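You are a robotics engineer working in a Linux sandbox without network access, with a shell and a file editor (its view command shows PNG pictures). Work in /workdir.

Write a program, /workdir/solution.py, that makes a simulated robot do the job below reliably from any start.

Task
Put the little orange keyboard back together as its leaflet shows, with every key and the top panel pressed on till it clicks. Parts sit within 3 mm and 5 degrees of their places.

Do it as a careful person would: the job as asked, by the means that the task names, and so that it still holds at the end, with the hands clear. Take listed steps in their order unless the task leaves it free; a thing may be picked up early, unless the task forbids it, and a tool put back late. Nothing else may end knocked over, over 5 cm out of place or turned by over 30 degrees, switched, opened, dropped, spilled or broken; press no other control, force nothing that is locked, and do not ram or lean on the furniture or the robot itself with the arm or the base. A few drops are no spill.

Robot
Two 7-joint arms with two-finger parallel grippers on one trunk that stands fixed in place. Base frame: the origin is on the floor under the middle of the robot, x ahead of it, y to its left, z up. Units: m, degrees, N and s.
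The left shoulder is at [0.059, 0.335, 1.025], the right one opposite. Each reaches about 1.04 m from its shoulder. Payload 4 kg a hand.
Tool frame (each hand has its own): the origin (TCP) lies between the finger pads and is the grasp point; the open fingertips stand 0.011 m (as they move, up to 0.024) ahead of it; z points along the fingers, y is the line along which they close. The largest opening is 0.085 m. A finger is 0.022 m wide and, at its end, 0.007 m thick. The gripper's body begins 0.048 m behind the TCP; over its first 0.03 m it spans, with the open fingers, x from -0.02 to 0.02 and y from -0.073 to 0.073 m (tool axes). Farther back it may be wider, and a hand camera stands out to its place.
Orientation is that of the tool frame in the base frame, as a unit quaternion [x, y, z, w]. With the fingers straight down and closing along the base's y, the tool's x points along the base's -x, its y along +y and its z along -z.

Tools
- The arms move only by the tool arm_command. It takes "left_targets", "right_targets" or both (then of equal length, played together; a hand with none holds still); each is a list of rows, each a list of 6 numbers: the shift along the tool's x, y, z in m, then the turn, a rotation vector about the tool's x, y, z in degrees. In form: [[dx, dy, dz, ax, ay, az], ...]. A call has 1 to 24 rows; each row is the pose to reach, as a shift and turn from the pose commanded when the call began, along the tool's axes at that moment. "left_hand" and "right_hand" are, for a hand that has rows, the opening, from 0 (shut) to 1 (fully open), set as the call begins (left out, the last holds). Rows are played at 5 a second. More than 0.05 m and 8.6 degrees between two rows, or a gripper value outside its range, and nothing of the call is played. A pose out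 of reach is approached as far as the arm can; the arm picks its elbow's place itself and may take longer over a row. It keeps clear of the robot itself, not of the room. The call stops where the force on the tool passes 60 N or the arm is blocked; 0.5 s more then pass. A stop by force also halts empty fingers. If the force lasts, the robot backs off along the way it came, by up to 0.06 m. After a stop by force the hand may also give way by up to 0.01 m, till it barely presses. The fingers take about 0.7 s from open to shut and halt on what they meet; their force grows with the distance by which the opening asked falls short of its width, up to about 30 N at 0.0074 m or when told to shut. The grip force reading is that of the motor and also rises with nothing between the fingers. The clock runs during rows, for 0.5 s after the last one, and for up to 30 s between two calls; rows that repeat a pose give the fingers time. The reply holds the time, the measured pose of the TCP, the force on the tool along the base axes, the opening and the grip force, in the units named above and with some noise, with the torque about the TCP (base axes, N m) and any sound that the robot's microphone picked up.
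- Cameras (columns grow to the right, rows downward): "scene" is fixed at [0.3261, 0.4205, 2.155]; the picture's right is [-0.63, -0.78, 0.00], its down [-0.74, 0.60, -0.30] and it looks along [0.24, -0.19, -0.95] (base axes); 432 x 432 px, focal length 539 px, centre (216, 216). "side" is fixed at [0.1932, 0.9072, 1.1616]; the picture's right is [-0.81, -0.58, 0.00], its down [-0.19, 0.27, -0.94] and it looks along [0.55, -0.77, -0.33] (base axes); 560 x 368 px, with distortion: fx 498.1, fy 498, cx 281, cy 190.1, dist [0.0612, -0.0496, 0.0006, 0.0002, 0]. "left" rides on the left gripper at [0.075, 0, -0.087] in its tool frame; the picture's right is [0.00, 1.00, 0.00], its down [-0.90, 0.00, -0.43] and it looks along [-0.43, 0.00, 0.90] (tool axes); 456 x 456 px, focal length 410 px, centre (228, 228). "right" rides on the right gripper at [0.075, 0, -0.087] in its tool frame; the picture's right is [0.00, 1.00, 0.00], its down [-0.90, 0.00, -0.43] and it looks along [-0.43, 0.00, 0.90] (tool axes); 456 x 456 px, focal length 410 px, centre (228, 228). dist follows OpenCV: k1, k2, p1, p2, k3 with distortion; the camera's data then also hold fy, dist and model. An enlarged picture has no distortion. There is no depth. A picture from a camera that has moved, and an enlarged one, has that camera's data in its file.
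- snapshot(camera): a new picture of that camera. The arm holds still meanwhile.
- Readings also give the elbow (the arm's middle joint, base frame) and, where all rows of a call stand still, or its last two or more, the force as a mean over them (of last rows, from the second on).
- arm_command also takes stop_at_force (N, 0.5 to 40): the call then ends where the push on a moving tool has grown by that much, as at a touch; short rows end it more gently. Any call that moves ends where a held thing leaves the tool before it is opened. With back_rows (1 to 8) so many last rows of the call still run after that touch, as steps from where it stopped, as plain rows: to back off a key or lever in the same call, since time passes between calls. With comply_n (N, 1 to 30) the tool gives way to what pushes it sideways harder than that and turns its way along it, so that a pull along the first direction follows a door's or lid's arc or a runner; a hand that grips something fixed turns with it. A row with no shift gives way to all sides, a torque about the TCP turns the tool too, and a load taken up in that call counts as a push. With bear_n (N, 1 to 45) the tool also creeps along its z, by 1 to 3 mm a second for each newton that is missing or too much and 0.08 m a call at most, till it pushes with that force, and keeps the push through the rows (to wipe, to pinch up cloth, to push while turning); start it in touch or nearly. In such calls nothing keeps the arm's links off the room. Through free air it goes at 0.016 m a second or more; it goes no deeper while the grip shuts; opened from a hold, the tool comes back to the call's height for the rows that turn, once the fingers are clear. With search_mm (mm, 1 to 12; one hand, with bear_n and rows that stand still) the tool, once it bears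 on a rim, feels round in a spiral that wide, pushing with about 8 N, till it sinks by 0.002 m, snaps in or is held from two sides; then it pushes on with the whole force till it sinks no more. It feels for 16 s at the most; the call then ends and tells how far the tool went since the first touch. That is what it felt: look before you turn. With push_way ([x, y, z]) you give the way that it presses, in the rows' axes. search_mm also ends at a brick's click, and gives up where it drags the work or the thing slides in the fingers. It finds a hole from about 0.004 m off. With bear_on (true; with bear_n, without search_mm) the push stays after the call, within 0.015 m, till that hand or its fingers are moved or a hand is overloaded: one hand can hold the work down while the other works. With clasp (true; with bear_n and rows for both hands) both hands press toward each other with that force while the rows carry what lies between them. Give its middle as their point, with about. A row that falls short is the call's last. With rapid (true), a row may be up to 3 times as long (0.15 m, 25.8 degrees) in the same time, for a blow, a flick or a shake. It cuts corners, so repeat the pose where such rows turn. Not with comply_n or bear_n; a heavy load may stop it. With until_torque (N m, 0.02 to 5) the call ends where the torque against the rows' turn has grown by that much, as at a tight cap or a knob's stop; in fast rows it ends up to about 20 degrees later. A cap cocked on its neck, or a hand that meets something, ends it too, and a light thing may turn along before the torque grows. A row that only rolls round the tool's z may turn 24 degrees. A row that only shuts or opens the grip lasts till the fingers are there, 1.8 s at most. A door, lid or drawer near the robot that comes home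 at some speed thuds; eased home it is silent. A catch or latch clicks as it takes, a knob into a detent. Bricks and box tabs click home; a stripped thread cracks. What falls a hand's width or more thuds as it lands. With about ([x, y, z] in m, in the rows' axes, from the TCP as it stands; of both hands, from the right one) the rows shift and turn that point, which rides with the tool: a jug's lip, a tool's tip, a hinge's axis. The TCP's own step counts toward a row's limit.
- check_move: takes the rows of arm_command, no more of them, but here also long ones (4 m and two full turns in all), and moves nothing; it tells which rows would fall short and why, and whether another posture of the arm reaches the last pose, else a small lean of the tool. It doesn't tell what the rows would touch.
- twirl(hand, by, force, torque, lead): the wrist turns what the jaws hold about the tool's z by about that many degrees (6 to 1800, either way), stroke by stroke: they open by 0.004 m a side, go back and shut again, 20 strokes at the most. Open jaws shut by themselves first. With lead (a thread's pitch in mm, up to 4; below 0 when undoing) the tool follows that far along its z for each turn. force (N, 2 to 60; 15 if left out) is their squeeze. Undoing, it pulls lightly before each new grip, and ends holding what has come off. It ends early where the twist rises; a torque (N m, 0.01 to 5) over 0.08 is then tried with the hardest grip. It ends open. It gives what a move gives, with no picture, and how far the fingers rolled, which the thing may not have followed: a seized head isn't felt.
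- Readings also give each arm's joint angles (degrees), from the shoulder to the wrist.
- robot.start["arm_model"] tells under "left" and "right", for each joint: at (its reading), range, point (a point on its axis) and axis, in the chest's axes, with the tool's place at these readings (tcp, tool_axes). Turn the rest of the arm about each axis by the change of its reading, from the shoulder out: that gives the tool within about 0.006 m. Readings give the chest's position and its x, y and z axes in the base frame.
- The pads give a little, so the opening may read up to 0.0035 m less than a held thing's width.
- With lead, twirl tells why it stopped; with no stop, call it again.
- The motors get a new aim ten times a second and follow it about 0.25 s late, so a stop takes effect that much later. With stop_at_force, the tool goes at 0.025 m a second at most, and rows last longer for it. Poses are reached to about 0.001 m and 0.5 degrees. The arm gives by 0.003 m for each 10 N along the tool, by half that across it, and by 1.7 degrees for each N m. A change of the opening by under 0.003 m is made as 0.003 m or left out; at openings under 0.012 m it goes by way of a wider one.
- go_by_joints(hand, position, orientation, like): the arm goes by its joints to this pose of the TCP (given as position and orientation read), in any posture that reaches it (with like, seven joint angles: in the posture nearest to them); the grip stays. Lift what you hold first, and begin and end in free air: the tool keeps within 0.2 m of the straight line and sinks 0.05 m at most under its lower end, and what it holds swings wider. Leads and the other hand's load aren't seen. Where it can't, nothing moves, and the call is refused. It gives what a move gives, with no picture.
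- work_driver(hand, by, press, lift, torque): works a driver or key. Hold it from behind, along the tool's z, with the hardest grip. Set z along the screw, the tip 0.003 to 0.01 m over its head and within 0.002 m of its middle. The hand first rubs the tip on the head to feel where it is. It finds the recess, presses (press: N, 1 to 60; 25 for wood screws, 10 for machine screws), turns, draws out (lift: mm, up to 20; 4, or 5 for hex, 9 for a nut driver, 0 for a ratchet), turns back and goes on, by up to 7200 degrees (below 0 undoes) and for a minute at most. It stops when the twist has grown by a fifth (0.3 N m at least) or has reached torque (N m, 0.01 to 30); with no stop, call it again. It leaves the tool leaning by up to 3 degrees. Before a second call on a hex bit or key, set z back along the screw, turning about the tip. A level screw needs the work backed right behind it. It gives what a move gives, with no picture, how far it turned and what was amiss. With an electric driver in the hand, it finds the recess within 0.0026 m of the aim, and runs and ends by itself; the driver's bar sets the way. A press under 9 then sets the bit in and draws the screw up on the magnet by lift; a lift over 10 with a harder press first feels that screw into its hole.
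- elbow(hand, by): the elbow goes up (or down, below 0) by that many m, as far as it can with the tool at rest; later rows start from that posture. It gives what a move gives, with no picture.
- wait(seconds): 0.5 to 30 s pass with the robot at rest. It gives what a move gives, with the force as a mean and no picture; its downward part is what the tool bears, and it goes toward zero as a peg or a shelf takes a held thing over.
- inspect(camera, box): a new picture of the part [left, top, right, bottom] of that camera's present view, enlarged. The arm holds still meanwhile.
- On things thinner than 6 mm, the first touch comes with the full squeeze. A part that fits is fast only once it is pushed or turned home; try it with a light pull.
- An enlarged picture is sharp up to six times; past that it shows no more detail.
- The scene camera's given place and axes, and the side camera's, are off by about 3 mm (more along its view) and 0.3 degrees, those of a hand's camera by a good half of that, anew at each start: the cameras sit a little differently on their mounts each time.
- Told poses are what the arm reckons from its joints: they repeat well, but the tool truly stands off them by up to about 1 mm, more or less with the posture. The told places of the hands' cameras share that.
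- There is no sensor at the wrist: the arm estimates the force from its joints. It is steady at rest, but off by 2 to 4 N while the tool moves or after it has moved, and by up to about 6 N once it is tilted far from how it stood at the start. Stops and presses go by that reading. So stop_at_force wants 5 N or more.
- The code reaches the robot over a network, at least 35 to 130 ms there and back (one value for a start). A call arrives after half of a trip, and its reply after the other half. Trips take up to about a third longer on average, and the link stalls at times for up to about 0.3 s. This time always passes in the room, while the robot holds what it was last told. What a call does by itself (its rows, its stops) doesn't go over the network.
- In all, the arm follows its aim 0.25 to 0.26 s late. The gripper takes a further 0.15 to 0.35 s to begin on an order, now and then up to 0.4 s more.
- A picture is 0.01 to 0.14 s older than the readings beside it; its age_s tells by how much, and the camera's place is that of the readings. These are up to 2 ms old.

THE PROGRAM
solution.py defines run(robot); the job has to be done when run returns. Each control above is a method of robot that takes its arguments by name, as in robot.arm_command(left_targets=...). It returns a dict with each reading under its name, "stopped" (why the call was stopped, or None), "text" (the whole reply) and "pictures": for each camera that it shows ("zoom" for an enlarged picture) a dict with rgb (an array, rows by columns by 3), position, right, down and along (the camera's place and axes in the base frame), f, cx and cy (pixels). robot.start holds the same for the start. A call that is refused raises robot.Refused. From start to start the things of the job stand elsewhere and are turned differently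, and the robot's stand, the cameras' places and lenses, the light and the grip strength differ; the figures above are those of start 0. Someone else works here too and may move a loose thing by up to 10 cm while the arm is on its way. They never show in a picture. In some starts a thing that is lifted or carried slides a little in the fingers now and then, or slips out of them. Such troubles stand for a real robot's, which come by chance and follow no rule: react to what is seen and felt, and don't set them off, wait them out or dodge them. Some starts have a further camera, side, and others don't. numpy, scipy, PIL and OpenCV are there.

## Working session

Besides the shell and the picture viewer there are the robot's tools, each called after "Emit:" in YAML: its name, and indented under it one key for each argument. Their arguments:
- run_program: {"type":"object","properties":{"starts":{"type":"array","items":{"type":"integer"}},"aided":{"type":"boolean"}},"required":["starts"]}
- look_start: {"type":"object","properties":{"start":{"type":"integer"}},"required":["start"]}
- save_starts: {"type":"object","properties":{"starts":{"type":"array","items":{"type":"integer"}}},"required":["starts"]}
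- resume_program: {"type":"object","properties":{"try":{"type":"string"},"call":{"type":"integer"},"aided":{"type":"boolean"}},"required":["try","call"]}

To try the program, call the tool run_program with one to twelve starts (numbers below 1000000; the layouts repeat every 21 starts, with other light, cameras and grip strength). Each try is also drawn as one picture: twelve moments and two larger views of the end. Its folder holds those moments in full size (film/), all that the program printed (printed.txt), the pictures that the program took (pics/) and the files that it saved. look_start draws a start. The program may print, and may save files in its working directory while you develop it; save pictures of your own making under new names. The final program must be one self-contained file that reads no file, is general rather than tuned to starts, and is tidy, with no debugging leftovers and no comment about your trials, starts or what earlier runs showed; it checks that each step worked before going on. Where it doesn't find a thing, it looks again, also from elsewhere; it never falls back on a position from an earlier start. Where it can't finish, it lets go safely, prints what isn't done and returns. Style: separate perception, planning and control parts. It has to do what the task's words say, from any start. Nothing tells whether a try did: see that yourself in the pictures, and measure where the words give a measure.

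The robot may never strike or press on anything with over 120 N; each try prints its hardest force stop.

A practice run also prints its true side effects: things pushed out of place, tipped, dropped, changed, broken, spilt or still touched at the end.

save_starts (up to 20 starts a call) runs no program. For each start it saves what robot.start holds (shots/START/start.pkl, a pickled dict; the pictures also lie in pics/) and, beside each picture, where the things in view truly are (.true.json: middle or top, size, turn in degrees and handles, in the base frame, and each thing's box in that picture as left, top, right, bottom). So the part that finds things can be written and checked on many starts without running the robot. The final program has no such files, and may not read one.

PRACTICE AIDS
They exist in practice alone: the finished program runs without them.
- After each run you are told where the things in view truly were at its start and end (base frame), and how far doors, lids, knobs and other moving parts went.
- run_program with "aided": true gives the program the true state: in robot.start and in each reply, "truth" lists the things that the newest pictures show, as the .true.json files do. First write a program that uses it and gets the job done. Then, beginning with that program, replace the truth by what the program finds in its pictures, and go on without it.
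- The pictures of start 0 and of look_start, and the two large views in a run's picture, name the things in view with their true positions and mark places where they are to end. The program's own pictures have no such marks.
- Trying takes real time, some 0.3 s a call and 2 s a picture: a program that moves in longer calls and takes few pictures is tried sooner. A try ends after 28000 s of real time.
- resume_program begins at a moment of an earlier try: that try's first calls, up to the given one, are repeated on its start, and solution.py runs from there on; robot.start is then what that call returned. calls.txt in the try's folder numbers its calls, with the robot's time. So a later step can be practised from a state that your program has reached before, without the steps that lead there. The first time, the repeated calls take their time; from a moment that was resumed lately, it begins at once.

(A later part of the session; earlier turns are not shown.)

```bash
cd /workdir; cat src/32_strays.py; cat src/35_bench.py; diff src/30_detect.py w/bak/src_c/30_detect.py
```

```text
class Stray(Thing):
    """A part that lies anyhow, or close upon others. It is known by all of its edges."""


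def rolls(shape, step=45):
    return range(0, 360, step) if shape.is_key else (0,)


def level_axes(shape, pose):
    """Axes at a part's middle, given in its own: x along it and y level."""
    middle = inverse(shape.attitude())
    return middle @ turn("x", -roll_of(pose @ middle))


def unexplained_edges(view, z, known):
    """A plan of a level with the sharp edges that no known thing accounts for.

    Each cell holds the edge's strength times the cosine and the sine of twice its angle.
    """
    explained = np.zeros(view.free.shape, np.uint8)
    for thing in known:
        others = bodies(other for other in known if other is not thing)
        pixels, along, _ = Edges(view, thing.shape.all_round, thing.pose, others).lay(thing.pose)
        dashes = np.stack([pixels - 2.5 * along, pixels + 2.5 * along], axis=1)
        cv2.polylines(explained, dashes.round().astype(np.int32), False, 1, 4)
    fine = Plan(view, z, 3)
    colours = sample(view.smooth, fine.pixels)
    change = np.gradient(colours, axis=1) - 1j * np.gradient(colours, axis=0)
    square = (change ** 2).sum(2) / (cv2.GaussianBlur(colours.mean(2), (0, 0), 4) + 60) ** 2
    contrast = np.sqrt(np.abs(square)) + 1e-6
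    sharp = contrast - cv2.morphologyEx(contrast, cv2.MORPH_OPEN, np.ones((5, 5), np.uint8))
    field = square / contrast ** 2 * sharp / (sharp + 0.05) * fine.lay_out(1 - explained)
    field = cv2.GaussianBlur(np.dstack([field.real, field.imag]).astype(np.float32), (0, 0), 1.8)
    return cv2.resize(field, None, fx=1 / 3, fy=1 / 3, interpolation=cv2.INTER_AREA)


@functools.lru_cache(maxsize=None)
def edge_stencils(shape):
    """For each roll and yaw of a part: that pose, with its top at zero, and its edges as they show from above."""
    radius = int(np.linalg.norm(shape.high - shape.low) / 2 / Plan.CELL) + 2
    found = []
    for roll in rolls(shape, 45 if shape.colour == "black" else 90):
        laid = shape.moved(shape.attitude(roll))
        keep = ~hidden_by(laid.points, np.array([0, 0, 0.3]), [(laid, np.eye(4))])
        keep &= (np.abs(laid.tangents[:, 2]) < 0.8) & (laid.points[:, 2] > laid.low[2] + 2 * MM)
        weights = np.bincount(laid.numbers[keep])[laid.numbers[keep]] ** -0.3
        for yaw in range(0, 360, 4):
            to_complex = np.array([1, 1j, 0]) * np.exp(1j * np.radians(yaw))
            cells = (laid.points[keep] @ to_complex / Plan.CELL + radius * (1 + 1j)).round()
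            stencil = np.zeros((2 * radius + 1,) * 2, np.complex64)
            np.add.at(stencil, (cells.real.astype(int), cells.imag.astype(int)),
                      weights / weights.sum() * (laid.tangents[keep] @ to_complex) ** 2)
            found.append((flat(0, 0, -laid.high[2], yaw) @ shape.attitude(roll), (stencil.real, stencil.imag)))
    return found


def stray_guesses(view, shape, table_z, known, most=7):
    """Distinct poses at which a part would account for edges that are left over in a view."""
    peaks = []
    for z in table_z + np.array([14, 30, 46]) * MM:
        origin, field = Plan(view, z).origin, cv2.split(unexplained_edges(view, z, known))
        for pose, stencils in edge_stencils(shape):
            scores = sum(cv2.filter2D(layer, -1, weights, borderType=cv2.BORDER_CONSTANT)
                         for layer, weights in zip(field, stencils))
            cell = np.unravel_index(scores.argmax(), scores.shape)
            peaks.append((scores[cell], shift(*(origin + np.array(cell) * Plan.CELL), z) @ pose))
    guesses, taken = [], []
    for _, pose in sorted(peaks, key=lambda peak: -peak[0]):
        ends = view.project(apply(pose @ inverse(shape.attitude()), [(-0.04, 0, 0), (0.04, 0, 0)]))
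        if len(guesses) < most and all(np.abs(ends - other).max() > 9 for other in taken):
            guesses.append(pose)
            taken += [ends, ends[::-1]]
    return guesses


def find_stray(views, shape, table_z, known, likely=()):
    """A part of this shape that lies anyhow among the known things, as the views show it; or None.

    likely are poses that are worth a try.
    """
    def fit(guess):
        seen = fit_pose(views, shape, guess, per_axis(8, 6, 12, 15, 12, 4), per_axis(8, 5, 12, 0, 12, 3),
                        bodies(known), level_axes(shape, guess))
        points = apply(seen.pose, shape.points)
        gap = min(clearance(points, known), points[:, 2].min() - table_z) / MM
        seen.evidence -= len(views) * (8 * max(-gap - 2.5, 0) + 5 * (gap > 4))
        return seen

    for view in views:
        roughs = [fit(guess) for guess in [*likely, *stray_guesses(view, shape, table_z, known)]]
        log('   rough', view.n, shape.kind, [(round(f.support, 2), round(f.evidence)) for f in roughs])  #DBG
        fits = []
        for rough in sorted(roughs, key=lambda thing: -thing.evidence)[:3]:
            middle = rough.pose @ level_axes(shape, rough.pose)
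            fits += [rough] + [fit(middle @ turn("z", about) @ shape.attitude(roll))
                               for about in (0, 180) for roll in rolls(shape)]
            best = max(fits, key=lambda thing: thing.evidence)
            log('   stray', shape.kind, best.pose[:3, 3] * 1000, 'ypr', np.array([yaw_of(best.pose), pitch_of(best.pose), roll_of(best.pose)]), best.support, best.evidence)  #DBG
            if best.support > 0.85 and best.evidence > 12 * len(views):
                break
        if best.support > 0.78 and best.evidence > 10 * len(views):
            return Stray(shape, best.pose, best.support, best.share_in_view, best.evidence)
    return None


class Ground:
    """A map of where the table has shown nothing but its bare top and the things of the job."""

    CELL = 4 * MM
    ORIGIN = WORK_MIDDLE - (0.4, 0.8)

    def __init__(self):
        self.open = np.zeros((200, 400), bool)
        self.distance = np.zeros(self.open.shape)

    def add(self, view, table_z, things):
        mask = colour_masks(view, table_z)["bare"]
        for thing in things:
            mask |= silhouette(view, thing.shape, thing.pose, 5)
        cells = self.ORIGIN + np.moveaxis(np.indices(self.open.shape), 0, -1) * self.CELL
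        pixels = view.project(np.dstack([cells, np.full(self.open.shape, table_z)]))
        self.open |= view.shows(pixels) & (sample(mask.astype(np.float32), pixels) > 0.5)
        without_specks = cv2.morphologyEx(self.open.astype(np.uint8), cv2.MORPH_CLOSE, np.ones((3, 3), np.uint8))
        self.distance = (cv2.distanceTransform(without_specks, cv2.DIST_L2, 5) - 1) * self.CELL

    def clearance(self, points):
        cells = ((points[:, :2] - self.ORIGIN) / self.CELL).round().astype(int).clip(0, np.array(self.open.shape) - 1)
        return self.distance[cells[:, 0], cells[:, 1]].min()


class Bench:
    """What is known of the table and of the things on it."""

    def __init__(self):
        self.table_z = None
        self.things = []
        self.assembly = SHAPES["case"]      # the case with the parts that are home
        self.ground = Ground()
        self.failed_grips = []              # tool poses at which a part could not be taken

    def all_of(self, kind):
        return [thing for thing in self.things if thing.kind == kind]

    def all_but(self, thing):
        return [other for other in self.things if other is not thing]

    @property
    def case(self):
        return next(iter(self.all_of("case")), None)

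    def family(self, kind):
        """The shapes that a thing of this kind can be mistaken for, with its own."""
        if kind == "case":
            return [self.assembly]
        return [SHAPES[name] for name in (WHITE_KEYS if kind in WHITE_KEYS else [kind])]

    def replace(self, old, new=None):
        self.things = self.all_but(old) + [new] * (new is not None)

    def seat(self, shape, place):
        self.assembly = self.assembly.joined(shape.moved(place))
        self.replace(self.case, Thing(self.assembly, self.case.pose))

    def measure_height(self, view):
        """Take the table's height from the size of the case in a view, if it shows there."""
        for z in USUAL_TABLE_HEIGHTS:
            for case in detect(view, z, [self.family("case")]):
                self.table_z = fit_pose([view], case.shape, case.pose, per_axis(10, 10, 30, 0.25, 0.25, 5)).pose[2, 3]
                return

    def set_height(self, table_z):
        for thing in self.things:
            thing.pose = raised(self.rest_pose(thing), table_z - self.table_z)
        self.table_z = table_z

    def lies_on_table(self, thing):
        """Whether a thing lies on the table itself, on any of its long faces."""
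        roll = roll_of(thing.pose)
        return (thing.shape.lowest(thing.pose) - self.table_z < 6 * MM and abs(pitch_of(thing.pose)) < 5
                and abs(roll - 90 * round(roll / 90)) < (6 if thing.shape.is_key else 1.5))

    def rest_pose(self, thing):
        """The pose of a thing; if it lies on the table, squared up and at the height that the table was felt."""
        if not self.lies_on_table(thing):
            return thing.pose
        pitch, roll = pitch_of(thing.pose), 90 * round(roll_of(thing.pose) / 90)
        middle = (thing.shape.low + thing.shape.high) / 2
        pose = flat(*apply(thing.pose, middle), yaw_of(thing.pose)) @ turn("y", pitch * (abs(pitch) > 1.8))
        pose = pose @ turn("x", roll) @ shift(*-middle)
        return raised(pose, self.table_z - thing.shape.lowest(pose))

    def see_again(self, view, thing):
        """The thing as the view shows it near its last place, or None."""
        pose, spans = self.rest_pose(thing), per_axis(8, 8, 3, 0, 0, 3)
        if isinstance(thing, Stray):
            seen = fit_pose([view], thing.shape, pose, per_axis(2, 2, 1, 1.5, 0.7, 1), per_axis(3, 3, 0, 0, 0, 1),
                            bodies(self.all_but(thing)), level_axes(thing.shape, pose))
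            if seen.share_in_view < 0.35:
                return thing
            return Stray(thing.shape, seen.pose, seen.support) if seen.support > 0.6 else None
        if thing.kind == "case":
            seen = fit_pose([view], thing.shape, pose, ON_TABLE, spans)
        else:
            seen = identify(view, self.family(thing.kind), pose, spans)
        return seen if seen.support > (0.9 if thing.shape.colour == "white" else 0.68) else None

    def take_in(self, view):
        """Bring all that the view shows up to date."""
        for thing in list(self.things):
            if view.shows(view.project(apply(thing.pose, thing.shape.points))).mean() > 0.9:
                self.replace(thing, self.see_again(view, thing))
        families = [self.family(kind) for kind in ("case", "panel", "C key", "board", "black key")]
        for new in detect(view, self.table_z, families, self.things):
            for old in list(self.things):
                if new.covers(old.pose[:3, 3]) or old.kind == new.kind in ("case", "panel", "board", "end key"):
                    self.replace(old)
            if new.kind == "end key" and abs(yaw_of(new.pose)) > 90:
                new.pose = new.pose @ turn("z", 180)
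            self.things.append(new)
        self.ground.add(view, self.table_z, self.things)

    def see_case(self, view, place, others=(), slack=6):
        """Measure the case around one of its places; slack is how far off it may be, in mm."""
        spread = per_axis(slack, slack, min(slack, 2), 0.3, 0.3, slack / 4)
        spans = per_axis(slack, slack, 0, 0, 0, slack / 4) if slack > 1 else None
        seen = fit_pose([view], self.assembly, self.case.pose, spread, spans, others, shift(*place[:3, 3]))
        log('   case', view.n, mmdeg(inverse(self.case.pose) @ seen.pose), seen.support)  #DBG
        if seen.support > 0.6:
            self.replace(self.case, seen)
        return seen.support > 0.6

    def sort_out(self, views, wanted):
        """Go over a spot where a part has come down, in views from several sides.

        wanted lists the kinds that are to be found there, each with poses that it is likely to have.
        """
        wanted = list(wanted)
        for thing in list(self.things):
            seen = fit_pose(views, thing.shape, self.rest_pose(thing), per_axis(5, 5, 2, 0.4, 0.4, 3),
                            per_axis(6, 6, 0, 0, 0, 4), bodies(self.all_but(thing)), level_axes(thing.shape, thing.pose))
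            if seen.share_in_view > 0.6 and seen.support > {"orange": 0.6, "white": 0.85}.get(thing.shape.colour, 0.75):
                thing.pose = seen.pose
            elif seen.share_in_view > 0.6 and thing.kind != "case":
                log('   doubtful', thing.kind, thing.pose[:3, 3] * 1000, seen.support)  #DBG
                self.replace(thing)
                wanted.append((thing.kind, [thing.pose]))
        while wanted:
            found = [find_stray(views, SHAPES[kind].all_round, self.table_z, self.things, likely) for kind, likely in wanted]
            if not any(found):
                break
            best = max(filter(None, found), key=lambda stray: stray.evidence)
            del wanted[found.index(best)]
            self.things.append(best)
        for thing in list(self.things):
            self.replace(thing, self.classified(thing))

    def classified(self, thing):
        """The thing as an ordinary one if it lies upright and apart on the table, or else as a stray."""
        if thing.kind == "case":
            return thing
        shape = SHAPES[thing.kind]
        if (self.lies_on_table(thing) and abs(roll_of(thing.pose)) < 45 and abs(pitch_of(thing.pose)) < 1.8
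                and clearance(apply(thing.pose, shape.points), self.all_but(thing)) > 4 * MM):
            return Thing(shape, thing.pose, thing.support)
        return Stray(shape.all_round, thing.pose, thing.support)

    def see_at_place(self, view, shape, place):
        """A part as it sits at or just over its place."""
        goal = self.case.pose @ place
        seen = fit_pose([view], shape, goal @ shift(z=2 * MM), per_axis(2, 2, 4, 1, 3, 2), per_axis(4, 3, 6, 0, 0, 0),
                        [(self.assembly, self.case.pose)])
        log('   at place', view.n, mmdeg(inverse(goal) @ seen.pose), seen.support)  #DBG
        return seen


class Held:
    """A part between the fingers, where it sits there and where it came from."""

    # The ways in which it may have slid along the pads: a pitch to start from, the spread and the spans.
    SLIDES = [(0, per_axis(1, 0.5, 0.2, 0.1, 5, 0.4), per_axis(1, 0, 0, 0, 5, 0)),
              (0, per_axis(3, 0.5, 3, 0.1, 0.1, 0.4), per_axis(5, 0, 4, 0, 0, 0))]
    SLIDES += [(pitch, per_axis(8, 1, 3, 0.5, 5, 0.7), per_axis(10, 1, 4, 0, 3, 0)) for pitch in (0, -6, 6, -14, 14)]

    def __init__(self, view, shape, grip, pose, others=()):
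        """The view is taken with the fingers just shut and the part still at rest, at about this pose."""
        self.shape, self.grip = shape, grip
        guess = view.tool @ inverse(grip.tool)
        guess = raised(guess, pose[2, 3] - guess[2, 3])
        seen = fit_pose([view], shape, guess, per_axis(4, 3, 0.4, 0.3, 0.2, 1), per_axis(5, 3, 0, 0, 0, 1),
                        bodies(others), grip.axes)
        self.support, self.origin = seen.support, seen.pose if seen.support > 0.6 else guess
        self.in_hand = inverse(view.tool) @ self.origin
        log('   gripped', view.n, mmdeg(grip.tool @ self.in_hand), seen.support)  #DBG

    def see(self, view):
        """The part as the view shows it, or None. It counts as slid only if that fits the view clearly better."""
        guess, axes = view.tool @ self.in_hand, self.grip.axes
        seen = fit_pose([view], self.shape, guess, per_axis(0.3, 0.5, 0.05, 0.05, 0.03, 0.3), axes=axes)
        to_beat = seen.support + 0.07
        for pitch, spread, spans in self.SLIDES:
            if seen.support > 0.9:
                break
            slid = fit_pose([view], self.shape, guess @ axes @ turn("y", pitch) @ inverse(axes), spread, spans, axes=axes)
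            if slid.support > to_beat:
                seen, to_beat = slid, slid.support + 0.04
        log('   held', view.n, mmdeg(inverse(guess @ axes) @ seen.pose @ axes), seen.support)  #DBG
        if np.abs(mmdeg(inverse(guess @ axes) @ seen.pose @ axes)).max() > 1.3: log('   !! slid', view.n, self.shape.kind, mmdeg(inverse(guess @ axes) @ seen.pose @ axes), seen.support)  #DBG
        if seen.support < 0.55:
            return None
        self.in_hand = inverse(view.tool) @ seen.pose
        return seen
28c28
<     def __init__(self, view, z, fineness=1):
---
>     def __init__(self, view, z):
33,34c33
<         cells = np.moveaxis(np.indices((np.ptp(corners, axis=0) / self.CELL).astype(int) * fineness), 0, -1)
<         cells = (cells + 0.5) / fineness - 0.5
---
>         cells = np.moveaxis(np.indices((np.ptp(corners, axis=0) / self.CELL).astype(int)), 0, -1)
83,84c82,83
<     pixels, _, outward = Edges(view, shape, pose).lay(pose)
<     if len(pixels) == 0:
---
>     model = EdgeModel(view, shape, pose)
>     if len(model.points) == 0:
85a85
>     pixels, _, outward, _ = model.lay(pose)
95c95
<             thing = fit_pose([view], shape, guess @ turn("z", about), ON_TABLE, spans)
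---
>             thing = fit_pose(view, shape, guess @ turn("z", about), ON_TABLE, spans)
```

```bash
cd /workdir; cat src/40_plan.py
```

```text
# ======================================================================================
# Planning
# ======================================================================================

CAMERA_DOWN = 25.42     # at this tilt of the tool its camera looks straight down


def tool_at(point, heading, tilt, opening, lean=0.0):
    """The tool pose that has the fingertips' lowest edge at the point.

    The fingers point down and, by the tilt, toward the heading; the camera is on that side too.
    """
    attitude = turn("z", heading) @ turn("x", lean) @ turn("y", -tilt) @ turn("x", 180)
    return shift(*point) @ attitude @ shift(PAD_HALF, 0, -fingertip(opening))


def camera_at(x, y, z, heading=0.0, tilt=CAMERA_DOWN):
    """The tool pose that has the camera at this place."""
    attitude = tool_at((0, 0, 0), heading, tilt, 0)
    attitude[:3, 3] = 0
    return shift(x, y, z) @ attitude @ shift(*-CAMERA_MOUNT[:3, 3])


SHOULDERS = {"left": np.array([0.059, 0.335, 1.025]), "right": np.array([0.059, -0.335, 1.025])}
UPPER_ARM, FOREARM = 0.42, 0.315
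STRETCH = 0.72          # the farthest that a wrist is asked to go from its shoulder
ACROSS = 0.22           # and the farthest beyond the robot's middle, where the other hand is parked
CARRY = 0.06            # parts are carried this high above the table
HOVER = 0.08            # a part is looked at from this far above its grip
ROOM = 2.5 * MM         # the fingers keep at least this far from other things


def within_reach(hand, tools, spare=0.0):
    """Whether the arm, with its elbow up, can take all of these tool poses."""
    for tool in tools:
        wrist, side = apply(tool, (0, 0, -WRIST_BACK)), np.sign(SHOULDERS[hand][1])
        line = wrist - SHOULDERS[hand]
        length = np.linalg.norm(line)
        if not 0.3 < length < STRETCH - spare or abs(yaw_of(tool)) > 150 or -side * wrist[1] > ACROSS - spare:
            return False
        slope = np.arcsin(line[2] / length)
        slope -= np.arccos((FOREARM ** 2 + length ** 2 - UPPER_ARM ** 2) / (2 * FOREARM * length))
        forearm = np.r_[line[:2] / np.linalg.norm(line[:2]) * np.cos(slope), np.sin(slope)]
        if forearm @ tool[:3, 2] < np.cos(np.radians(108)):
            return False
    return True


class Chain:
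    """The joints of an arm, from the robot's own model."""

    ELBOW_OUT = 0.38    # furniture may stand beside the shoulders, so the elbows should stay inside of this

    def __init__(self, start, hand):
        model, chest = start["arm_model"][hand], shift(*start["chest position"])
        chest[:3, :3] = np.transpose(start["chest axes"])
        tool = shift(*model["tcp"])
        tool[:3, :3] = Rotation.from_matrix(np.transpose(model["tool_axes"])).as_matrix()
        self.at, self.limits, self.tool = np.array(model["at"]), np.transpose(model["range"]), chest @ tool
        self.points, self.axes = apply(chest, model["point"]), np.array(model["axis"]) @ chest[:3, :3].T
        self.side = np.sign(SHOULDERS[hand][1])

    def place(self, joints):
        """The tool's pose and the elbow's position at these joint angles."""
        turns = Rotation.from_rotvec(self.axes * np.radians(joints - self.at)[:, None]).as_matrix()
        poses = [np.eye(4)]
        for point, matrix in zip(self.points, turns):
            joint = shift(*(point - matrix @ point))
            joint[:3, :3] = matrix
            poses.append(poses[-1] @ joint)
        return poses[-1] @ self.tool, apply(poses[3], self.points[3])

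    def posture(self, tool):
        """Joint angles for a tool pose, with the elbow up and inboard and the wrist unwound."""
        def errors(joints):
            pose, elbow = self.place(joints)
            miss = untwist(inverse(tool) @ pose) * np.repeat((1e4, 2e3), 3)
            return np.r_[miss, 500 * max(self.side * elbow[1] - self.ELBOW_OUT, 0), joints[2::2] * (1, 0.25, 0.2)]

        found = [least_squares(errors, [1, 40, 1, 90, 1, wrist, 1], bounds=self.limits, ftol=1e-4, max_nfev=60)
                 for wrist in (40, -40)]
        return min(found, key=lambda result: result.cost).x


@functools.lru_cache(maxsize=None)
def hand_points(opening):
    body = np.array(block(-0.022, 0.022, -0.06, 0.06, -0.08, -0.048))
    return along_lines(pair for solid in finger_solids(opening) + [body] for pair in itertools.combinations(solid, 2))


@functools.lru_cache(maxsize=None)
def foot_points(shape):
    low, high = shape.low, shape.high
    return along_lines(loop(rectangle(low[0], high[0], low[1], high[1], 4 * MM)))


def sweep_clearance(bench, thing, poses):
    """The room around a thing as it slides over the table through these poses."""
    points = np.vstack([apply(pose, foot_points(thing.shape)) for pose in poses])
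    return min(bench.ground.room(points).min(), clearance(points, bench.all_but(thing)))


class Grip:
    """A way to hold a part: axes at the fingertips, x along the pads, and the tool's tilt. Sizes in mm.

    The gap is left on either side as the fingers come down. With a skew they come down turned by
    that much, and swing the part into line as they shut.
    """

    def __init__(self, axes, tilt, width, cost, gap=5.5, skew=0):
        self.axes, self.width, self.cost, self.skew = axes, width * MM, cost, skew
        self.tool = self.axes @ tool_at((0, 0, 0), 0, tilt, self.width)
        self.opening = ((width + 16 * np.sin(np.radians(abs(skew)))) / np.cos(np.radians(skew)) + 2 * gap) * MM
        self.swings = [self.axes @ turn("z", angle) @ inverse(self.axes)
                       for angle in np.linspace(0, skew, abs(skew) // 4 + 1)]


@functools.lru_cache(maxsize=None)
def grips(kind):
    """The grips that leave the fingers room at a part's place in the case, the best first."""
    if kind == "board":
        found = [Grip(shift(x * MM, 0, 3.2 * MM), tilt, 13, abs(skew) / 20 + abs(x + 20) / 30 + abs(tilt - 45) / 5, skew=skew)
                 for x in (-20, -38, 0, -55) for tilt in (45, 50) for skew in range(-55, 56, 5)]
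    elif kind == "panel":
        found = [Grip(flat(0, -back * side * MM, 7.5 * MM, 90 * side), tilt, 55.6, back / 20 + abs(tilt - 42) / 8)
                 for side in (-1, 1) for back in (10, 30, 45) for tilt in (30, 35, 40, 45, 50, 55)]
    else:
        spots, height, width = ((-20, -28, -4), 14, 11) if kind == "black key" else ((-46, -56), 10.5, 22.2)
        found = [Grip(shift(x * MM, 0, height * MM), tilt, width, number + (tilt - 40) / 10 + (5.5 - gap), gap)
                 for number, x in enumerate(spots) for tilt in (40, 45, 50, 55) for gap in (5.5, 3.5)]
    return sorted(found, key=lambda grip: grip.cost)


@functools.lru_cache(maxsize=None)
def cross_section(kind, roll, x):
    """The y and z of points within a rolled key at x from its middle; all in mm."""
    grid = np.stack(np.meshgrid(x, np.arange(-15, 15, 0.25), np.arange(-15, 15, 0.25)), axis=-1).reshape(-1, 3)
    return grid[SHAPES[kind].outside(apply(inverse(SHAPES[kind].attitude(roll)), grid * MM)) < 0, 1:]


def cross_grips(kind, roll, spots, headings, tilts):
    """Grips across a rolled key, at spots along it where its section is even under the pads; the best first."""
    found = []
    for x, heading, tilt, depth in itertools.product(spots, headings, tilts, (12, 8.5, 5.5)):
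        slope, way = np.tan(np.radians(tilt)), np.cos(np.radians(heading))
        ends = (x - way * (depth * slope + 2), x + way * min(depth / slope, 14))
        sections = [cross_section(kind, roll, round(end)) for end in ends]
        if min(map(len, sections)) == 0 or np.abs(sections[0].max(0) - sections[1].max(0)).max() > 1 or np.abs(
                sections[0].min(0) - sections[1].min(0)).max() > 1:
            continue
        level = sections[0][:, 1].max() - depth
        across = sections[0][sections[0][:, 1] > level, 0]
        axes = inverse(SHAPES[kind].attitude(roll)) @ flat(x * MM, across.mean() * MM, level * MM, heading)
        if level > sections[0][:, 1].min() + 1.7:
            found += [Grip(axes, tilt, np.ptp(across), abs(np.mean(ends) + 8) / 25 + (12 - depth) / 5 + (5.5 - gap) / 1.5, gap)
                      for gap in (5.5, 3.5, 2.5)]
    return sorted(found, key=lambda grip: grip.cost)


@functools.lru_cache(maxsize=None)
def moving_grips(kind, roll):
    """Any grips by which a key can be moved about the table."""
    half = int(SHAPES[kind].high[0] / MM)
    return cross_grips(kind, roll, np.linspace(3 - half, half - 3, half // 5), (0, 180), (12, 30, 45))


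@functools.lru_cache(maxsize=None)
def tipping_grips(kind, roll):
    """The grips by which a key can be tipped onto its tail."""
    return cross_grips(kind, roll, (-16, -26, 0) if kind == "black key" else (-46, -55), (0,), (57,))


def stations(kind):
    """Where a held part pauses on its way down, as shifts from its place; at the last it is let go.

    At the first two it is clear of the pegs and of its neighbours.
    """
    heights = {"board": (34, 12, 0.5), "black key": (30, 13, 5), "panel": (22, 14, 4)}.get(kind, (30, 19, 12, 4.5))
    poses = [shift(z=height * MM) for height in heights]
    if kind == "panel":
        poses[0] = shift(x=-55 * MM) @ poses[0]
    return poses


def misfit(shape, pose, goal):
    """How far a part stands aside of its goal and above it, each at the worst corner of its base.

    A part has more play along its length, so a misfit that way counts less.
    """
    corners = shape.corners(np.eye(4))[:4]
    offsets = apply(inverse(goal) @ pose, corners) - corners
    weights = (0.6, 1) if shape.is_key else (1, 1)
    return np.linalg.norm(offsets[:, :2] * weights, axis=1).max(), offsets[:, 2].max()


def can_set(bench, hand, held, place):
    """Whether the part can be set on its pegs, the way it sits in the fingers now."""
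    goal, tool = bench.case.pose @ place, inverse(held.in_hand)
    low = goal @ shift(z=2.5 * MM) @ stations(held.shape.kind)[-1] @ tool
    return (within_reach(hand, [goal @ station @ tool for station in stations(held.shape.kind)], -0.01)
            and clearance(apply(low, hand_points(held.grip.width)), [bench.case]) > -MM)


class Pick:
    """Which hand takes a thing how, with how much room for the fingers, and where it is to go."""

    def __init__(self, bench, thing, pose, grip, hand, about=np.eye(4)):
        self.thing, self.grip, self.hand, self.about, self.goal = thing, grip, hand, about, None
        tool, points = self.tool(pose), hand_points(grip.opening)
        points = np.vstack([apply(self.tool(pose, 0.012), points), apply(tool, points)])
        self.room = min(clearance(points, bench.all_but(thing)), points[:, 2].min() - bench.table_z + 4 * MM)
        if grip.skew:
            self.room = min(self.room, sweep_clearance(bench, thing, [pose @ about @ swing for swing in grip.swings]))
        if any(np.all(np.less(apart(tool, failed), (4 * MM, 4))) for failed in bench.failed_grips):
            self.room = 0
        self.merit = min(self.room, 2 * ROOM) / MM - grip.cost

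    def tool(self, pose, above=0.0):
        """The tool's pose at the thing, or on the way down to it."""
        pose = pose @ self.about @ self.grip.swings[-1]
        return shift(*above * (pose @ self.grip.axes)[:3, 2]) @ pose @ self.grip.tool


def hands_at(tool, spare=0.0):
    """The hands that can come down to this tool pose, the nearer first."""
    hands = sorted(SHOULDERS, key=lambda hand: np.linalg.norm(SHOULDERS[hand] - tool[:3, 3]))
    return [hand for hand in hands if within_reach(hand, (tool, raised(tool, HOVER)), spare)]


def ways_round(kind):
    return [np.eye(4), turn("z", 180)] if kind == "board" else [np.eye(4)]


def can_place(hand, grip, goal, kind, spare=0.0):
    """Whether a hand can set a part on its goal in the case with this grip."""
    return within_reach(hand, [goal @ station @ grip.tool for station in stations(kind)], spare)


def plan_pick(bench, thing, place, pose=None, spare=0.0):
    """The best way to take a thing to a place of the case, as it lies or if it lay at the pose; or None."""
    pose = bench.rest_pose(thing) if pose is None else pose
    best = None
    for grip, about in itertools.product(grips(thing.kind), ways_round(thing.kind)) if pose[2, 2] > 0.9 else ():
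        if best and best.merit > 2 * ROOM / MM - grip.cost:
            break
        for hand, way in itertools.product(hands_at(pose @ about @ grip.swings[-1] @ grip.tool, spare), ways_round(thing.kind)):
            if can_place(hand, grip, bench.case.pose @ place @ way, thing.kind):
                pick = Pick(bench, thing, pose, grip, hand, about)
                pick.goal = place @ way
                best = pick if best is None or pick.merit > best.merit else best
                break
    return best


def roomy_picks(bench, thing, pose, choices, spare=0.0):
    """The ways to take a thing by one of these grips that leave the fingers some room, the best first."""
    picks = [Pick(bench, thing, pose, grip, hand) for grip in choices for hand in hands_at(pose @ grip.tool, spare)]
    return sorted((pick for pick in picks if pick.room > 0.5 * ROOM), key=lambda pick: -pick.merit)


def nearest_roll(pose):
    return 90 * round(roll_of(pose) / 90) % 360


def lies_handy(bench, thing, pose, place):
    """Whether a part at this pose could well be taken to its place or, if it is toppled, be tipped on end."""
    if nearest_roll(pose) == 0:
        picks = [plan_pick(bench, thing, place, pose, spare=0.02)]
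    else:
        picks = roomy_picks(bench, thing, pose, tipping_grips(thing.kind, nearest_roll(pose))[:1], spare=0.02)
    return any(pick and pick.room > 2 * ROOM for pick in picks)


def table_spots(bench):
    return np.array([(x, y, bench.table_z) for x in np.arange(0.54, 0.85, 0.02) for y in np.arange(-0.5, 0.7, 0.02)])


def can_sweep(hand, tools):
    """Whether an arm can go in straight lines through these tool poses without its wrist swinging far out."""
    between = [blend(*pair, share) for pair in zip(tools, tools[1:]) for share in (0.25, 0.5, 0.75)]
    return (within_reach(hand, tools[1:], spare=0.01) and within_reach(hand, between)
            and all(abs(apply(tool, (0, 0, -WRIST_BACK))[1]) < 0.56 for tool in tools[1:]))


class Layout:
    """The free poses on the table for a part with a certain roll, the handiest first."""

    def __init__(self, bench, thing, roll, place):
        self.bench, self.thing, self.place, self.handy = bench, thing, place, {}
        attitude, spots = thing.shape.attitude(roll), table_spots(bench)
        corners = thing.shape.corners(attitude)
        (x0, y0, z0), (x1, y1, _) = corners.min(0), corners.max(0)
        feet, found = along_lines(loop(rectangle(x0, x1, y0, y1, 0))), []
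        for yaw in range(-180, 180, 30):
            pose = flat(0, 0, -thing.shape.lowest(attitude), yaw) @ attitude
            gaps = bench.ground.room(spots[:, None] + apply(turn("z", yaw), feet), bench.all_but(thing)).min(1)
            costs = abs(yaw_of(pose)) / 20 + np.linalg.norm(spots - thing.pose[:3, 3], axis=1) / 0.1
            costs -= np.minimum(gaps, 0.025) / (4 * MM)
            found += [(cost, shift(*spot) @ pose) for cost, spot, gap in zip(costs, spots, gaps) if gap > 0.012]
        self.poses = [pose for _, pose in sorted(found, key=lambda entry: entry[0])]

    def is_handy(self, number):
        if number not in self.handy:
            self.handy[number] = lies_handy(self.bench, self.thing, self.poses[number], self.place)
        return self.handy[number]

    def best(self, hand, start, tool, opening, any_will_do=False):
        """Where to lay the part, which a hand at the start holds with this tool pose; or None."""
        for number, pose in enumerate(self.poses):
            end = pose @ tool
            if (within_reach(hand, [end], spare=0.01) and (any_will_do or self.is_handy(number))
                    and can_sweep(hand, [start, raised(end, CARRY), end])
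                    and clearance(apply(end, hand_points(opening)), self.bench.all_but(self.thing)) > 2 * ROOM):
                return pose
        return None


def plan_move(bench, thing, place, any_will_do=False):
    """A way to lay a key where it is handy for going to its place or, failing that, anywhere free; or None."""
    pose, picks = bench.rest_pose(thing), []
    for roll in rolls(thing.shape, 90):
        if abs(wrap(roll - roll_of(pose))) < 55:
            layout = Layout(bench, thing, roll, place)
            picks += [(pick, layout) for pick in roomy_picks(bench, thing, pose, moving_grips(thing.kind, roll))]
    distinct = {}
    for pick, layout in sorted(picks, key=lambda entry: -entry[0].merit):
        distinct.setdefault((pick.hand, *pick.grip.tool[:3, 2].round(2)), (pick, layout))
    for anywhere in {False, any_will_do}:
        for pick, layout in distinct.values():
            pick.goal = layout.best(pick.hand, raised(pick.tool(pose), CARRY), pick.grip.tool, pick.grip.opening, anywhere)
            if pick.goal is not None:
                return pick
    return None


def plan_righting(bench, thing, place):
    """A way to stand a toppled key on its tail, take it anew a quarter turn on and lay it down; or None.

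    Gives the pick, whose goal is the standing pose, the second grip and the pose to lay it in.
    """
    pose, spots, half = bench.rest_pose(thing), table_spots(bench), thing.shape.high[0]
    roll = nearest_roll(pose)
    side = -1 if roll == 270 else 1
    second, layout = tipping_grips(thing.kind, (roll - 90 * side) % 360)[0], Layout(bench, thing, roll - 90 * side, place)
    gaps = np.minimum(bench.ground.room(spots, bench.all_but(thing)), bench.ground.room(spots) - 0.02).clip(0, 0.05)
    order = np.argsort(0.05 * np.linalg.norm(spots - pose[:3, 3], axis=1) - gaps)
    for pick in roomy_picks(bench, thing, pose, tipping_grips(thing.kind, roll))[:1]:
        start = raised(pick.tool(pose), CARRY + half)
        for spot, heading in itertools.product(spots[order][gaps[order] > 0.022], (0, -20, 20, -90, 90, -100, 100)):
            standing = flat(*spot, heading + 45 * side) @ shift(z=half) @ turn("y", 90) @ thing.shape.attitude(roll)
            tools = [raised(standing, by) @ grip.tool
                     for by, grip in ((CARRY, pick.grip), (0, pick.grip), (0, second), (CARRY, second))]
            if within_reach(pick.hand, tools, spare=0.015) and can_sweep(pick.hand, [start] + tools):
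                for anywhere in (False, True):
                    pick.goal, laid = standing, layout.best(pick.hand, tools[-1], second.tool, second.opening, anywhere)
                    if laid is not None:
                        return pick, second, laid
    return None


def plan_touch(axes, opening, hands, ends=()):
    """A hand and its tool pose for touching down at the axes, and sliding on to the ends; or None."""
    for tilt, hand in itertools.product((30, 40, 48, 55), hands):
        tools = [pose @ tool_at((0, 0, 0), 0, tilt, opening) for pose in (axes, raised(axes, 0.05), *ends)]
        if within_reach(hand, tools, spare=0.005):
            return hand, tools[0]
    return None


def press_spots(kind):
    """Where to press a part home, in its own axes: first where that should do, then over each of its pegs."""
    spots = {"black key": [(-6, 0, 25.9), (18, 0, 25.9), (-32, 0, 25.9)],
             "panel": [(8, 2, 16.5), (8, 78, 16.5), (-16, -78, 16.5)]}.get(kind, [(-46, 0, 16), (60, 0, 16)])
    return [shift(*np.array(spot) * MM) for spot in spots]


DRAG_OPENING = 0.06
DRAG_SPOTS = {"board": flat(0, 0, 11 * MM, 90), "panel": shift(-13 * MM, 0, 16.5 * MM),
              "case": shift(76 * MM, 0, DECK_Z * MM)}
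DRAG_FORCES = {"board": 14, "panel": 20, "case": 33}


def plan_drag(bench, thing, is_good, cell):
    """The shortest clear way to slide a thing to a pose that is good, as a hand, its tool pose and shifts."""
    pose = grounded(thing.pose, bench.table_z)
    axes = pose @ DRAG_SPOTS[thing.kind]
    if abs(yaw_of(axes)) > 90:
        axes = axes @ turn("z", 180)
    hands = sorted(SHOULDERS, key=lambda hand: np.linalg.norm(SHOULDERS[hand] - axes[:3, 3]))
    needed = min(2 * ROOM, sweep_clearance(bench, thing, [pose]) - MM)
    offsets = [np.array([x, y, 0]) * cell for x in range(-14, 4) for y in range(-12, 13) if x or y]
    for offset in sorted(offsets, key=np.linalg.norm):
        if sweep_clearance(bench, thing, [shift(*offset) @ pose]) < 2 * ROOM or not is_good(shift(*offset) @ pose):
            continue
        for legs in ([offset], [offset * (0, 1, 0), offset * (1, 0, 0)], [offset * (1, 0, 0), offset * (0, 1, 0)]):
            corners = np.cumsum([np.zeros(3)] + legs, axis=0)
            poses = [shift(*point) @ pose for point in along_lines(zip(corners, corners[1:]))]
            touch = plan_touch(axes, DRAG_OPENING, hands, [shift(*corner) @ axes for corner in corners])
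            if touch and sweep_clearance(bench, thing, poses) > needed:
                return (*touch, legs)
    return None


def bare_spot(bench, hand):
    """A spot of the table that is well clear of everything, and the tool pose that touches it; or None."""
    middle = (bench.case.pose[:3, 3] + SHOULDERS[hand] * (0, 1, 0) + bench.case.pose[:3, 3] * (1, 0, 1)) / 2
    spots = table_spots(bench)
    for spot in sorted(spots[bench.ground.room(spots, bench.things) > 0.025], key=lambda spot: np.linalg.norm(spot - middle)):
        tool = tool_at(spot, 0, 40, 0)
        if within_reach(hand, [tool]) and clearance(apply(raised(tool, -0.005), hand_points(0.0)), bench.things) > 0.015:
            return spot, tool
    return None
```

```bash
cd /workdir; cat src/50_control.py src/90_run.py w/dbg.py w/build.py
```

```text
# ======================================================================================
# Control
# ======================================================================================

class Trouble(Exception):
    """A step did not work out."""


UP = np.array([0.0, 0.0, 1.0])


class Arm:
    """One arm with its gripper and its camera."""

    def __init__(self, robot, hand):
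        self.robot, self.hand, self.chain = robot, hand, Chain(robot.start, hand)
        self.mount = None       # where the camera truly sits on the hand
        self.snaps = 0          # how many parts were heard to snap on since this was cleared
        self.pops = 0           # and to come off again
        self.read(robot.start)
        if hand in robot.start["pictures"]:
            self.view(robot.start["pictures"][hand])

    def read(self, reply):
        self.pose = shift(*reply[self.hand + "_position"])
        self.pose[:3, :3] = Rotation.from_quat(reply[self.hand + "_orientation"]).as_matrix()
        self.opening = reply[self.hand + "_gripper_width"]
        self.force = np.array(reply[self.hand + "_ft_force"])
        self.joints = np.array(reply[self.hand + "_joint angles"])
        heard = str(reply.get("heard"))
        self.snaps += heard.count("snap") + heard.count("click")
        self.pops += heard.count("pop")

    @property
    def tip(self):
        """The middle of the fingertips' lowest edge."""
        return apply(self.pose, (-PAD_HALF, 0, fingertip(self.opening)))

    def call(self, control, **arguments):
        """Run one of the robot's controls. Tells whether it ran to its end."""
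        try:
            reply = control(**arguments)
        except self.robot.Refused as refusal:
            log('      refused', str(refusal)[:200])  #DBG
            return False
        self.read(reply)
        if reply.get('heard') or reply["stopped"] or 'short' in reply['text']: log('      !', reply['time'], reply.get('heard'), str(reply["stopped"])[:70], [l[:150] for l in reply['text'].splitlines() if 'short' in l])  #DBG
        return not reply["stopped"]

    def play(self, steps, opening=None, **options):
        """Send rows to the arm; steps are poses relative to the tool."""
        rows = [untwist(step) for step in steps]
        options[self.hand + "_targets"] = [[*map(float, row[:3]), *map(float, np.degrees(row[3:]))] for row in rows]
        if opening is not None:
            options[self.hand + "_hand"] = float(np.clip(opening / WIDEST, 0, 1))
        return self.call(self.robot.arm_command, **options)

    def move(self, *goals, opening=None, stride=0.04, **options):
        """Go through the goals in straight lines, easing in and out. Tells whether nothing stopped it."""
        start, poses = self.pose, []
        for origin, goal in zip((start,) + goals, goals):
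            distance, angle = apart(origin, goal)
            count = int(max(distance / stride, angle / 7))
            strides = np.ones(1) if count == 0 else np.r_[0.5, np.ones(count), 0.5, 0.15]
            poses += [blend(origin, goal, share) for share in strides.cumsum() / strides.sum()]
        for first in range(0, len(poses), 24):
            batch = poses[first:first + 24]
            if not self.play([inverse(start) @ pose for pose in batch], opening, **options):
                return False
            start, opening = batch[-1], None
        return True

    def miss(self, goal):
        """How far the hand is from a goal; a degree counts as a millimetre."""
        distance, angle = apart(self.pose, goal)
        return max(distance, angle * MM)

    def reach(self, *goals, **options):
        """Move through free air, and make sure of having got there."""
        if not self.move(*goals, **options) or self.miss(goals[-1]) > 1.5 * MM and not self.move(goals[-1]):
            raise Trouble(f"the {self.hand} arm was stopped on its way")
        if self.miss(goals[-1]) > 4 * MM:
            raise Trouble(f"the {self.hand} arm fell short")

    def rise_to(self, level):
        if self.pose[2, 3] < level - 0.01:
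            self.move(raised(self.pose, level - self.pose[2, 3]))

    def travel(self, goal, level, opening=None):
        """Take the empty hand to the goal, with the TCP above a level on the way.

        Long ways are gone by the joints, which keeps the elbow in and the wrist unwound.
        """
        distance, angle = apart(self.pose, goal)
        far = distance > 0.2 or angle > 40 or np.abs(self.joints[2::2]).max() > 120
        level += 0.04 * far
        above = raised(goal, max(level - goal[2, 3], 0))
        self.rise_to(level)
        if far:
            self.call(self.robot.go_by_joints, hand=self.hand, position=above[:3, 3].tolist(),
                      orientation=Rotation.from_matrix(above[:3, :3]).as_quat().tolist(),
                      like=self.chain.posture(above).tolist())
        if self.miss(above) > 0.01 and above[2, 3] > goal[2, 3]:
            self.reach(above, goal, opening=opening)
        else:
            self.reach(goal, opening=opening)

    def park(self, level):
        self.travel(tool_at((0.47, 0.37 * self.chain.side, 1.0), 0, 0, WIDEST), level)

    def nudge(self, offset, rows=1, opening=None, **options):
        """Shift the commanded pose along the base axes, also while the tool is pressed against something."""
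        local = self.pose[:3, :3].T @ offset
        return self.play([shift(*local * (row + 1) / rows) for row in range(rows)], opening, **options)

    def set_opening(self, opening):
        self.play([np.eye(4)], opening)

    def view(self, picture):
        if self.mount is None and self.opening > 0.9 * WIDEST:
            self.mount = true_mount(picture, self.pose, self.opening)
        return View(picture, self.pose, told_mount(picture, self.pose) if self.mount is None else self.mount, self.opening)

    def look(self):
        return self.view(self.robot.snapshot(camera=self.hand)["pictures"][self.hand])

    def touch_down(self, depth):
        """Go straight down by that much at most. Tells whether the fingers came to rest on something."""
        floor = self.pose[2, 3] - depth
        for _ in range(3):
            if self.move(raised(self.pose, floor - self.pose[2, 3]), stop_at_force=6):
                return self.pose[2, 3] > floor + 2.5 * MM
            height = self.pose[2, 3]
            self.nudge(-1.5 * MM * UP)
            if height - self.pose[2, 3] < 0.9 * MM:
                return True
        return False

    @property
    def pressing_way(self):
        """The way to command so as to press straight down: under load the arm leans away from its shoulder."""
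        inward = (SHOULDERS[self.hand] - self.pose[:3, 3]) * (1, 1, 0)
        way = 0.26 * inward / np.linalg.norm(inward) - UP
        return way / np.linalg.norm(way)

    def bear(self, offset, force, rows=1):
        """Shift the tool while it bears down."""
        return self.nudge(offset, rows, bear_n=force, push_way=(self.pose[:3, :3].T @ self.pressing_way).tolist())

    def press(self, at_rest):
        """Press down in rising steps, with no push sideways, till a click is heard."""
        snaps = self.snaps
        for force, rows in ((14, 1), (24, 1), (33, 1), (41, 1), (45, 3), (45, 6), (None, 2), (None, 2)):
            felt = self.force - at_rest
            aside = felt * (1, 1, 0) * 0.2 * MM
            if self.snaps > snaps or felt[2] > 50:
                return
            if not (self.bear(aside, force, rows) if force else self.nudge(aside + 4 * MM * self.pressing_way, rows)):
                return
            log('     press', force, self.force - at_rest, self.tip * 1000)  #DBG

    def lift_off(self):
        self.nudge(-0.04 * self.pressing_way, 3)

    def drag(self, legs, force):
        """Slide what lies under the fingertips along these shifts, bearing down on it."""
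        for goal in self.pose[:3, 3] + np.cumsum(legs, axis=0):
            for _ in range(3):
                rest = (goal - self.pose[:3, 3]) * (1, 1, 0)
                if self.bear(rest, force, min(int(np.linalg.norm(rest) / 0.012) + 2, 24)):
                    break
            log('     drag', self.force, self.tip * 1000)  #DBG


def run(robot):
    job = Job(robot)
    try:
        job.assemble()
    except GiveUp as trouble: print('GAVE UP', trouble, len(job.to_do))  #DBG
    except Trouble as trouble:
        print(f"Not finished: {trouble}. Still to be put on: {', '.join(kind for kind, _ in job.to_do)}.")
    for kind in job.silent:
        print(f"No click was heard when a {kind} was pressed on.")
    try:
        job.clear_hands()
    except Trouble as trouble:
        print(f"The hands may not be clear: {trouble}.")
import pickle, time
np.set_printoptions(precision=2, suppress=True, linewidth=170)
def mmdeg(T):
    t = untwist(T); return np.r_[t[:3] * 1000, np.degrees(t[3:])]
_log = open('log.txt', 'w')
def log(*a):
    a = [('%.3f' % x if isinstance(x, (float, np.floating)) else x) for x in a]
    print(*a, file=_log, flush=True)
    if a[0] == 'TROUBLE' or '!!' in a[0]: print(_n[0], *a)
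_look = Arm.look
_n = [0]
def _dbg_look(self):
    reply = self.robot.snapshot(camera=self.hand)
    _n[0] += 1
    pic = dict(reply["pictures"][self.hand]); pic['opening'] = self.opening; pic['truth'] = reply.get('truth'); pic['tcp'] = self.pose; pic['hand'] = self.hand
    v = self.view(reply["pictures"][self.hand]); v.n = _n[0]; pic['mount'] = inverse(v.tool) @ v.pose
    if self.mount is None: log('   !! no mount', self.hand)
    rgb = pic['rgb']; pic['rgb'] = cv2.imencode('.png', rgb)[1]
    pickle.dump(pic, open('v%03d.pkl' % _n[0], 'wb'))
    return v
Arm.look = _dbg_look

_read = Arm.read
_trace = open('trace.txt', 'w')
def _dbg_read(self, reply):
    _read(self, reply)
    import sys as _s
    f = _s._getframe(1); names = []
    while f and len(names) < 7:
        names.append(f.f_code.co_name); f = f.f_back
    names = [n for n in names if n not in ('call', 'play', 'move', 'reach', 'fit_part', 'assemble', 'run', '<module>', '_run_code')][:3]
    print('%6.1f' % reply['time'], self.hand[0], np.round(self.pose[:3, 3] * 1000).astype(int), 'yaw %d' % yaw_of(self.pose), 'w %.1f' % (self.opening * 1000), 'J', np.round(self.joints).astype(int), 'E', np.round(np.array(reply[self.hand + '_elbow']) * 100).astype(int), 'F', np.round(self.force).astype(int), *names, file=_trace, flush=True)
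    for l in reply['text'].splitlines():
        if 'leant' in l or 'left the' in l or 'touched' in l: log('      !!', reply['time'], l[:160])
Arm.read = _dbg_read

class GiveUp(Exception): pass
import sys,glob,re
# usage: build.py [final] [extra.py]
final='final' in sys.argv
src=''.join(open(f).read() for f in sorted(glob.glob('/workdir/src/[0-9]*.py')))
if final:
    src=''.join(l for l in src.splitlines(True) if not l.rstrip().endswith('#DBG'))
else:
    src+='\n\n'+open('/workdir/w/dbg.py').read()
    for f in sys.argv[1:]: src+='\n\n'+open('/workdir/w/'+f).read()
compile(src,'s','exec'); open('/workdir/solution.py','w').write(src); print(len(src.splitlines()),'lines')
```

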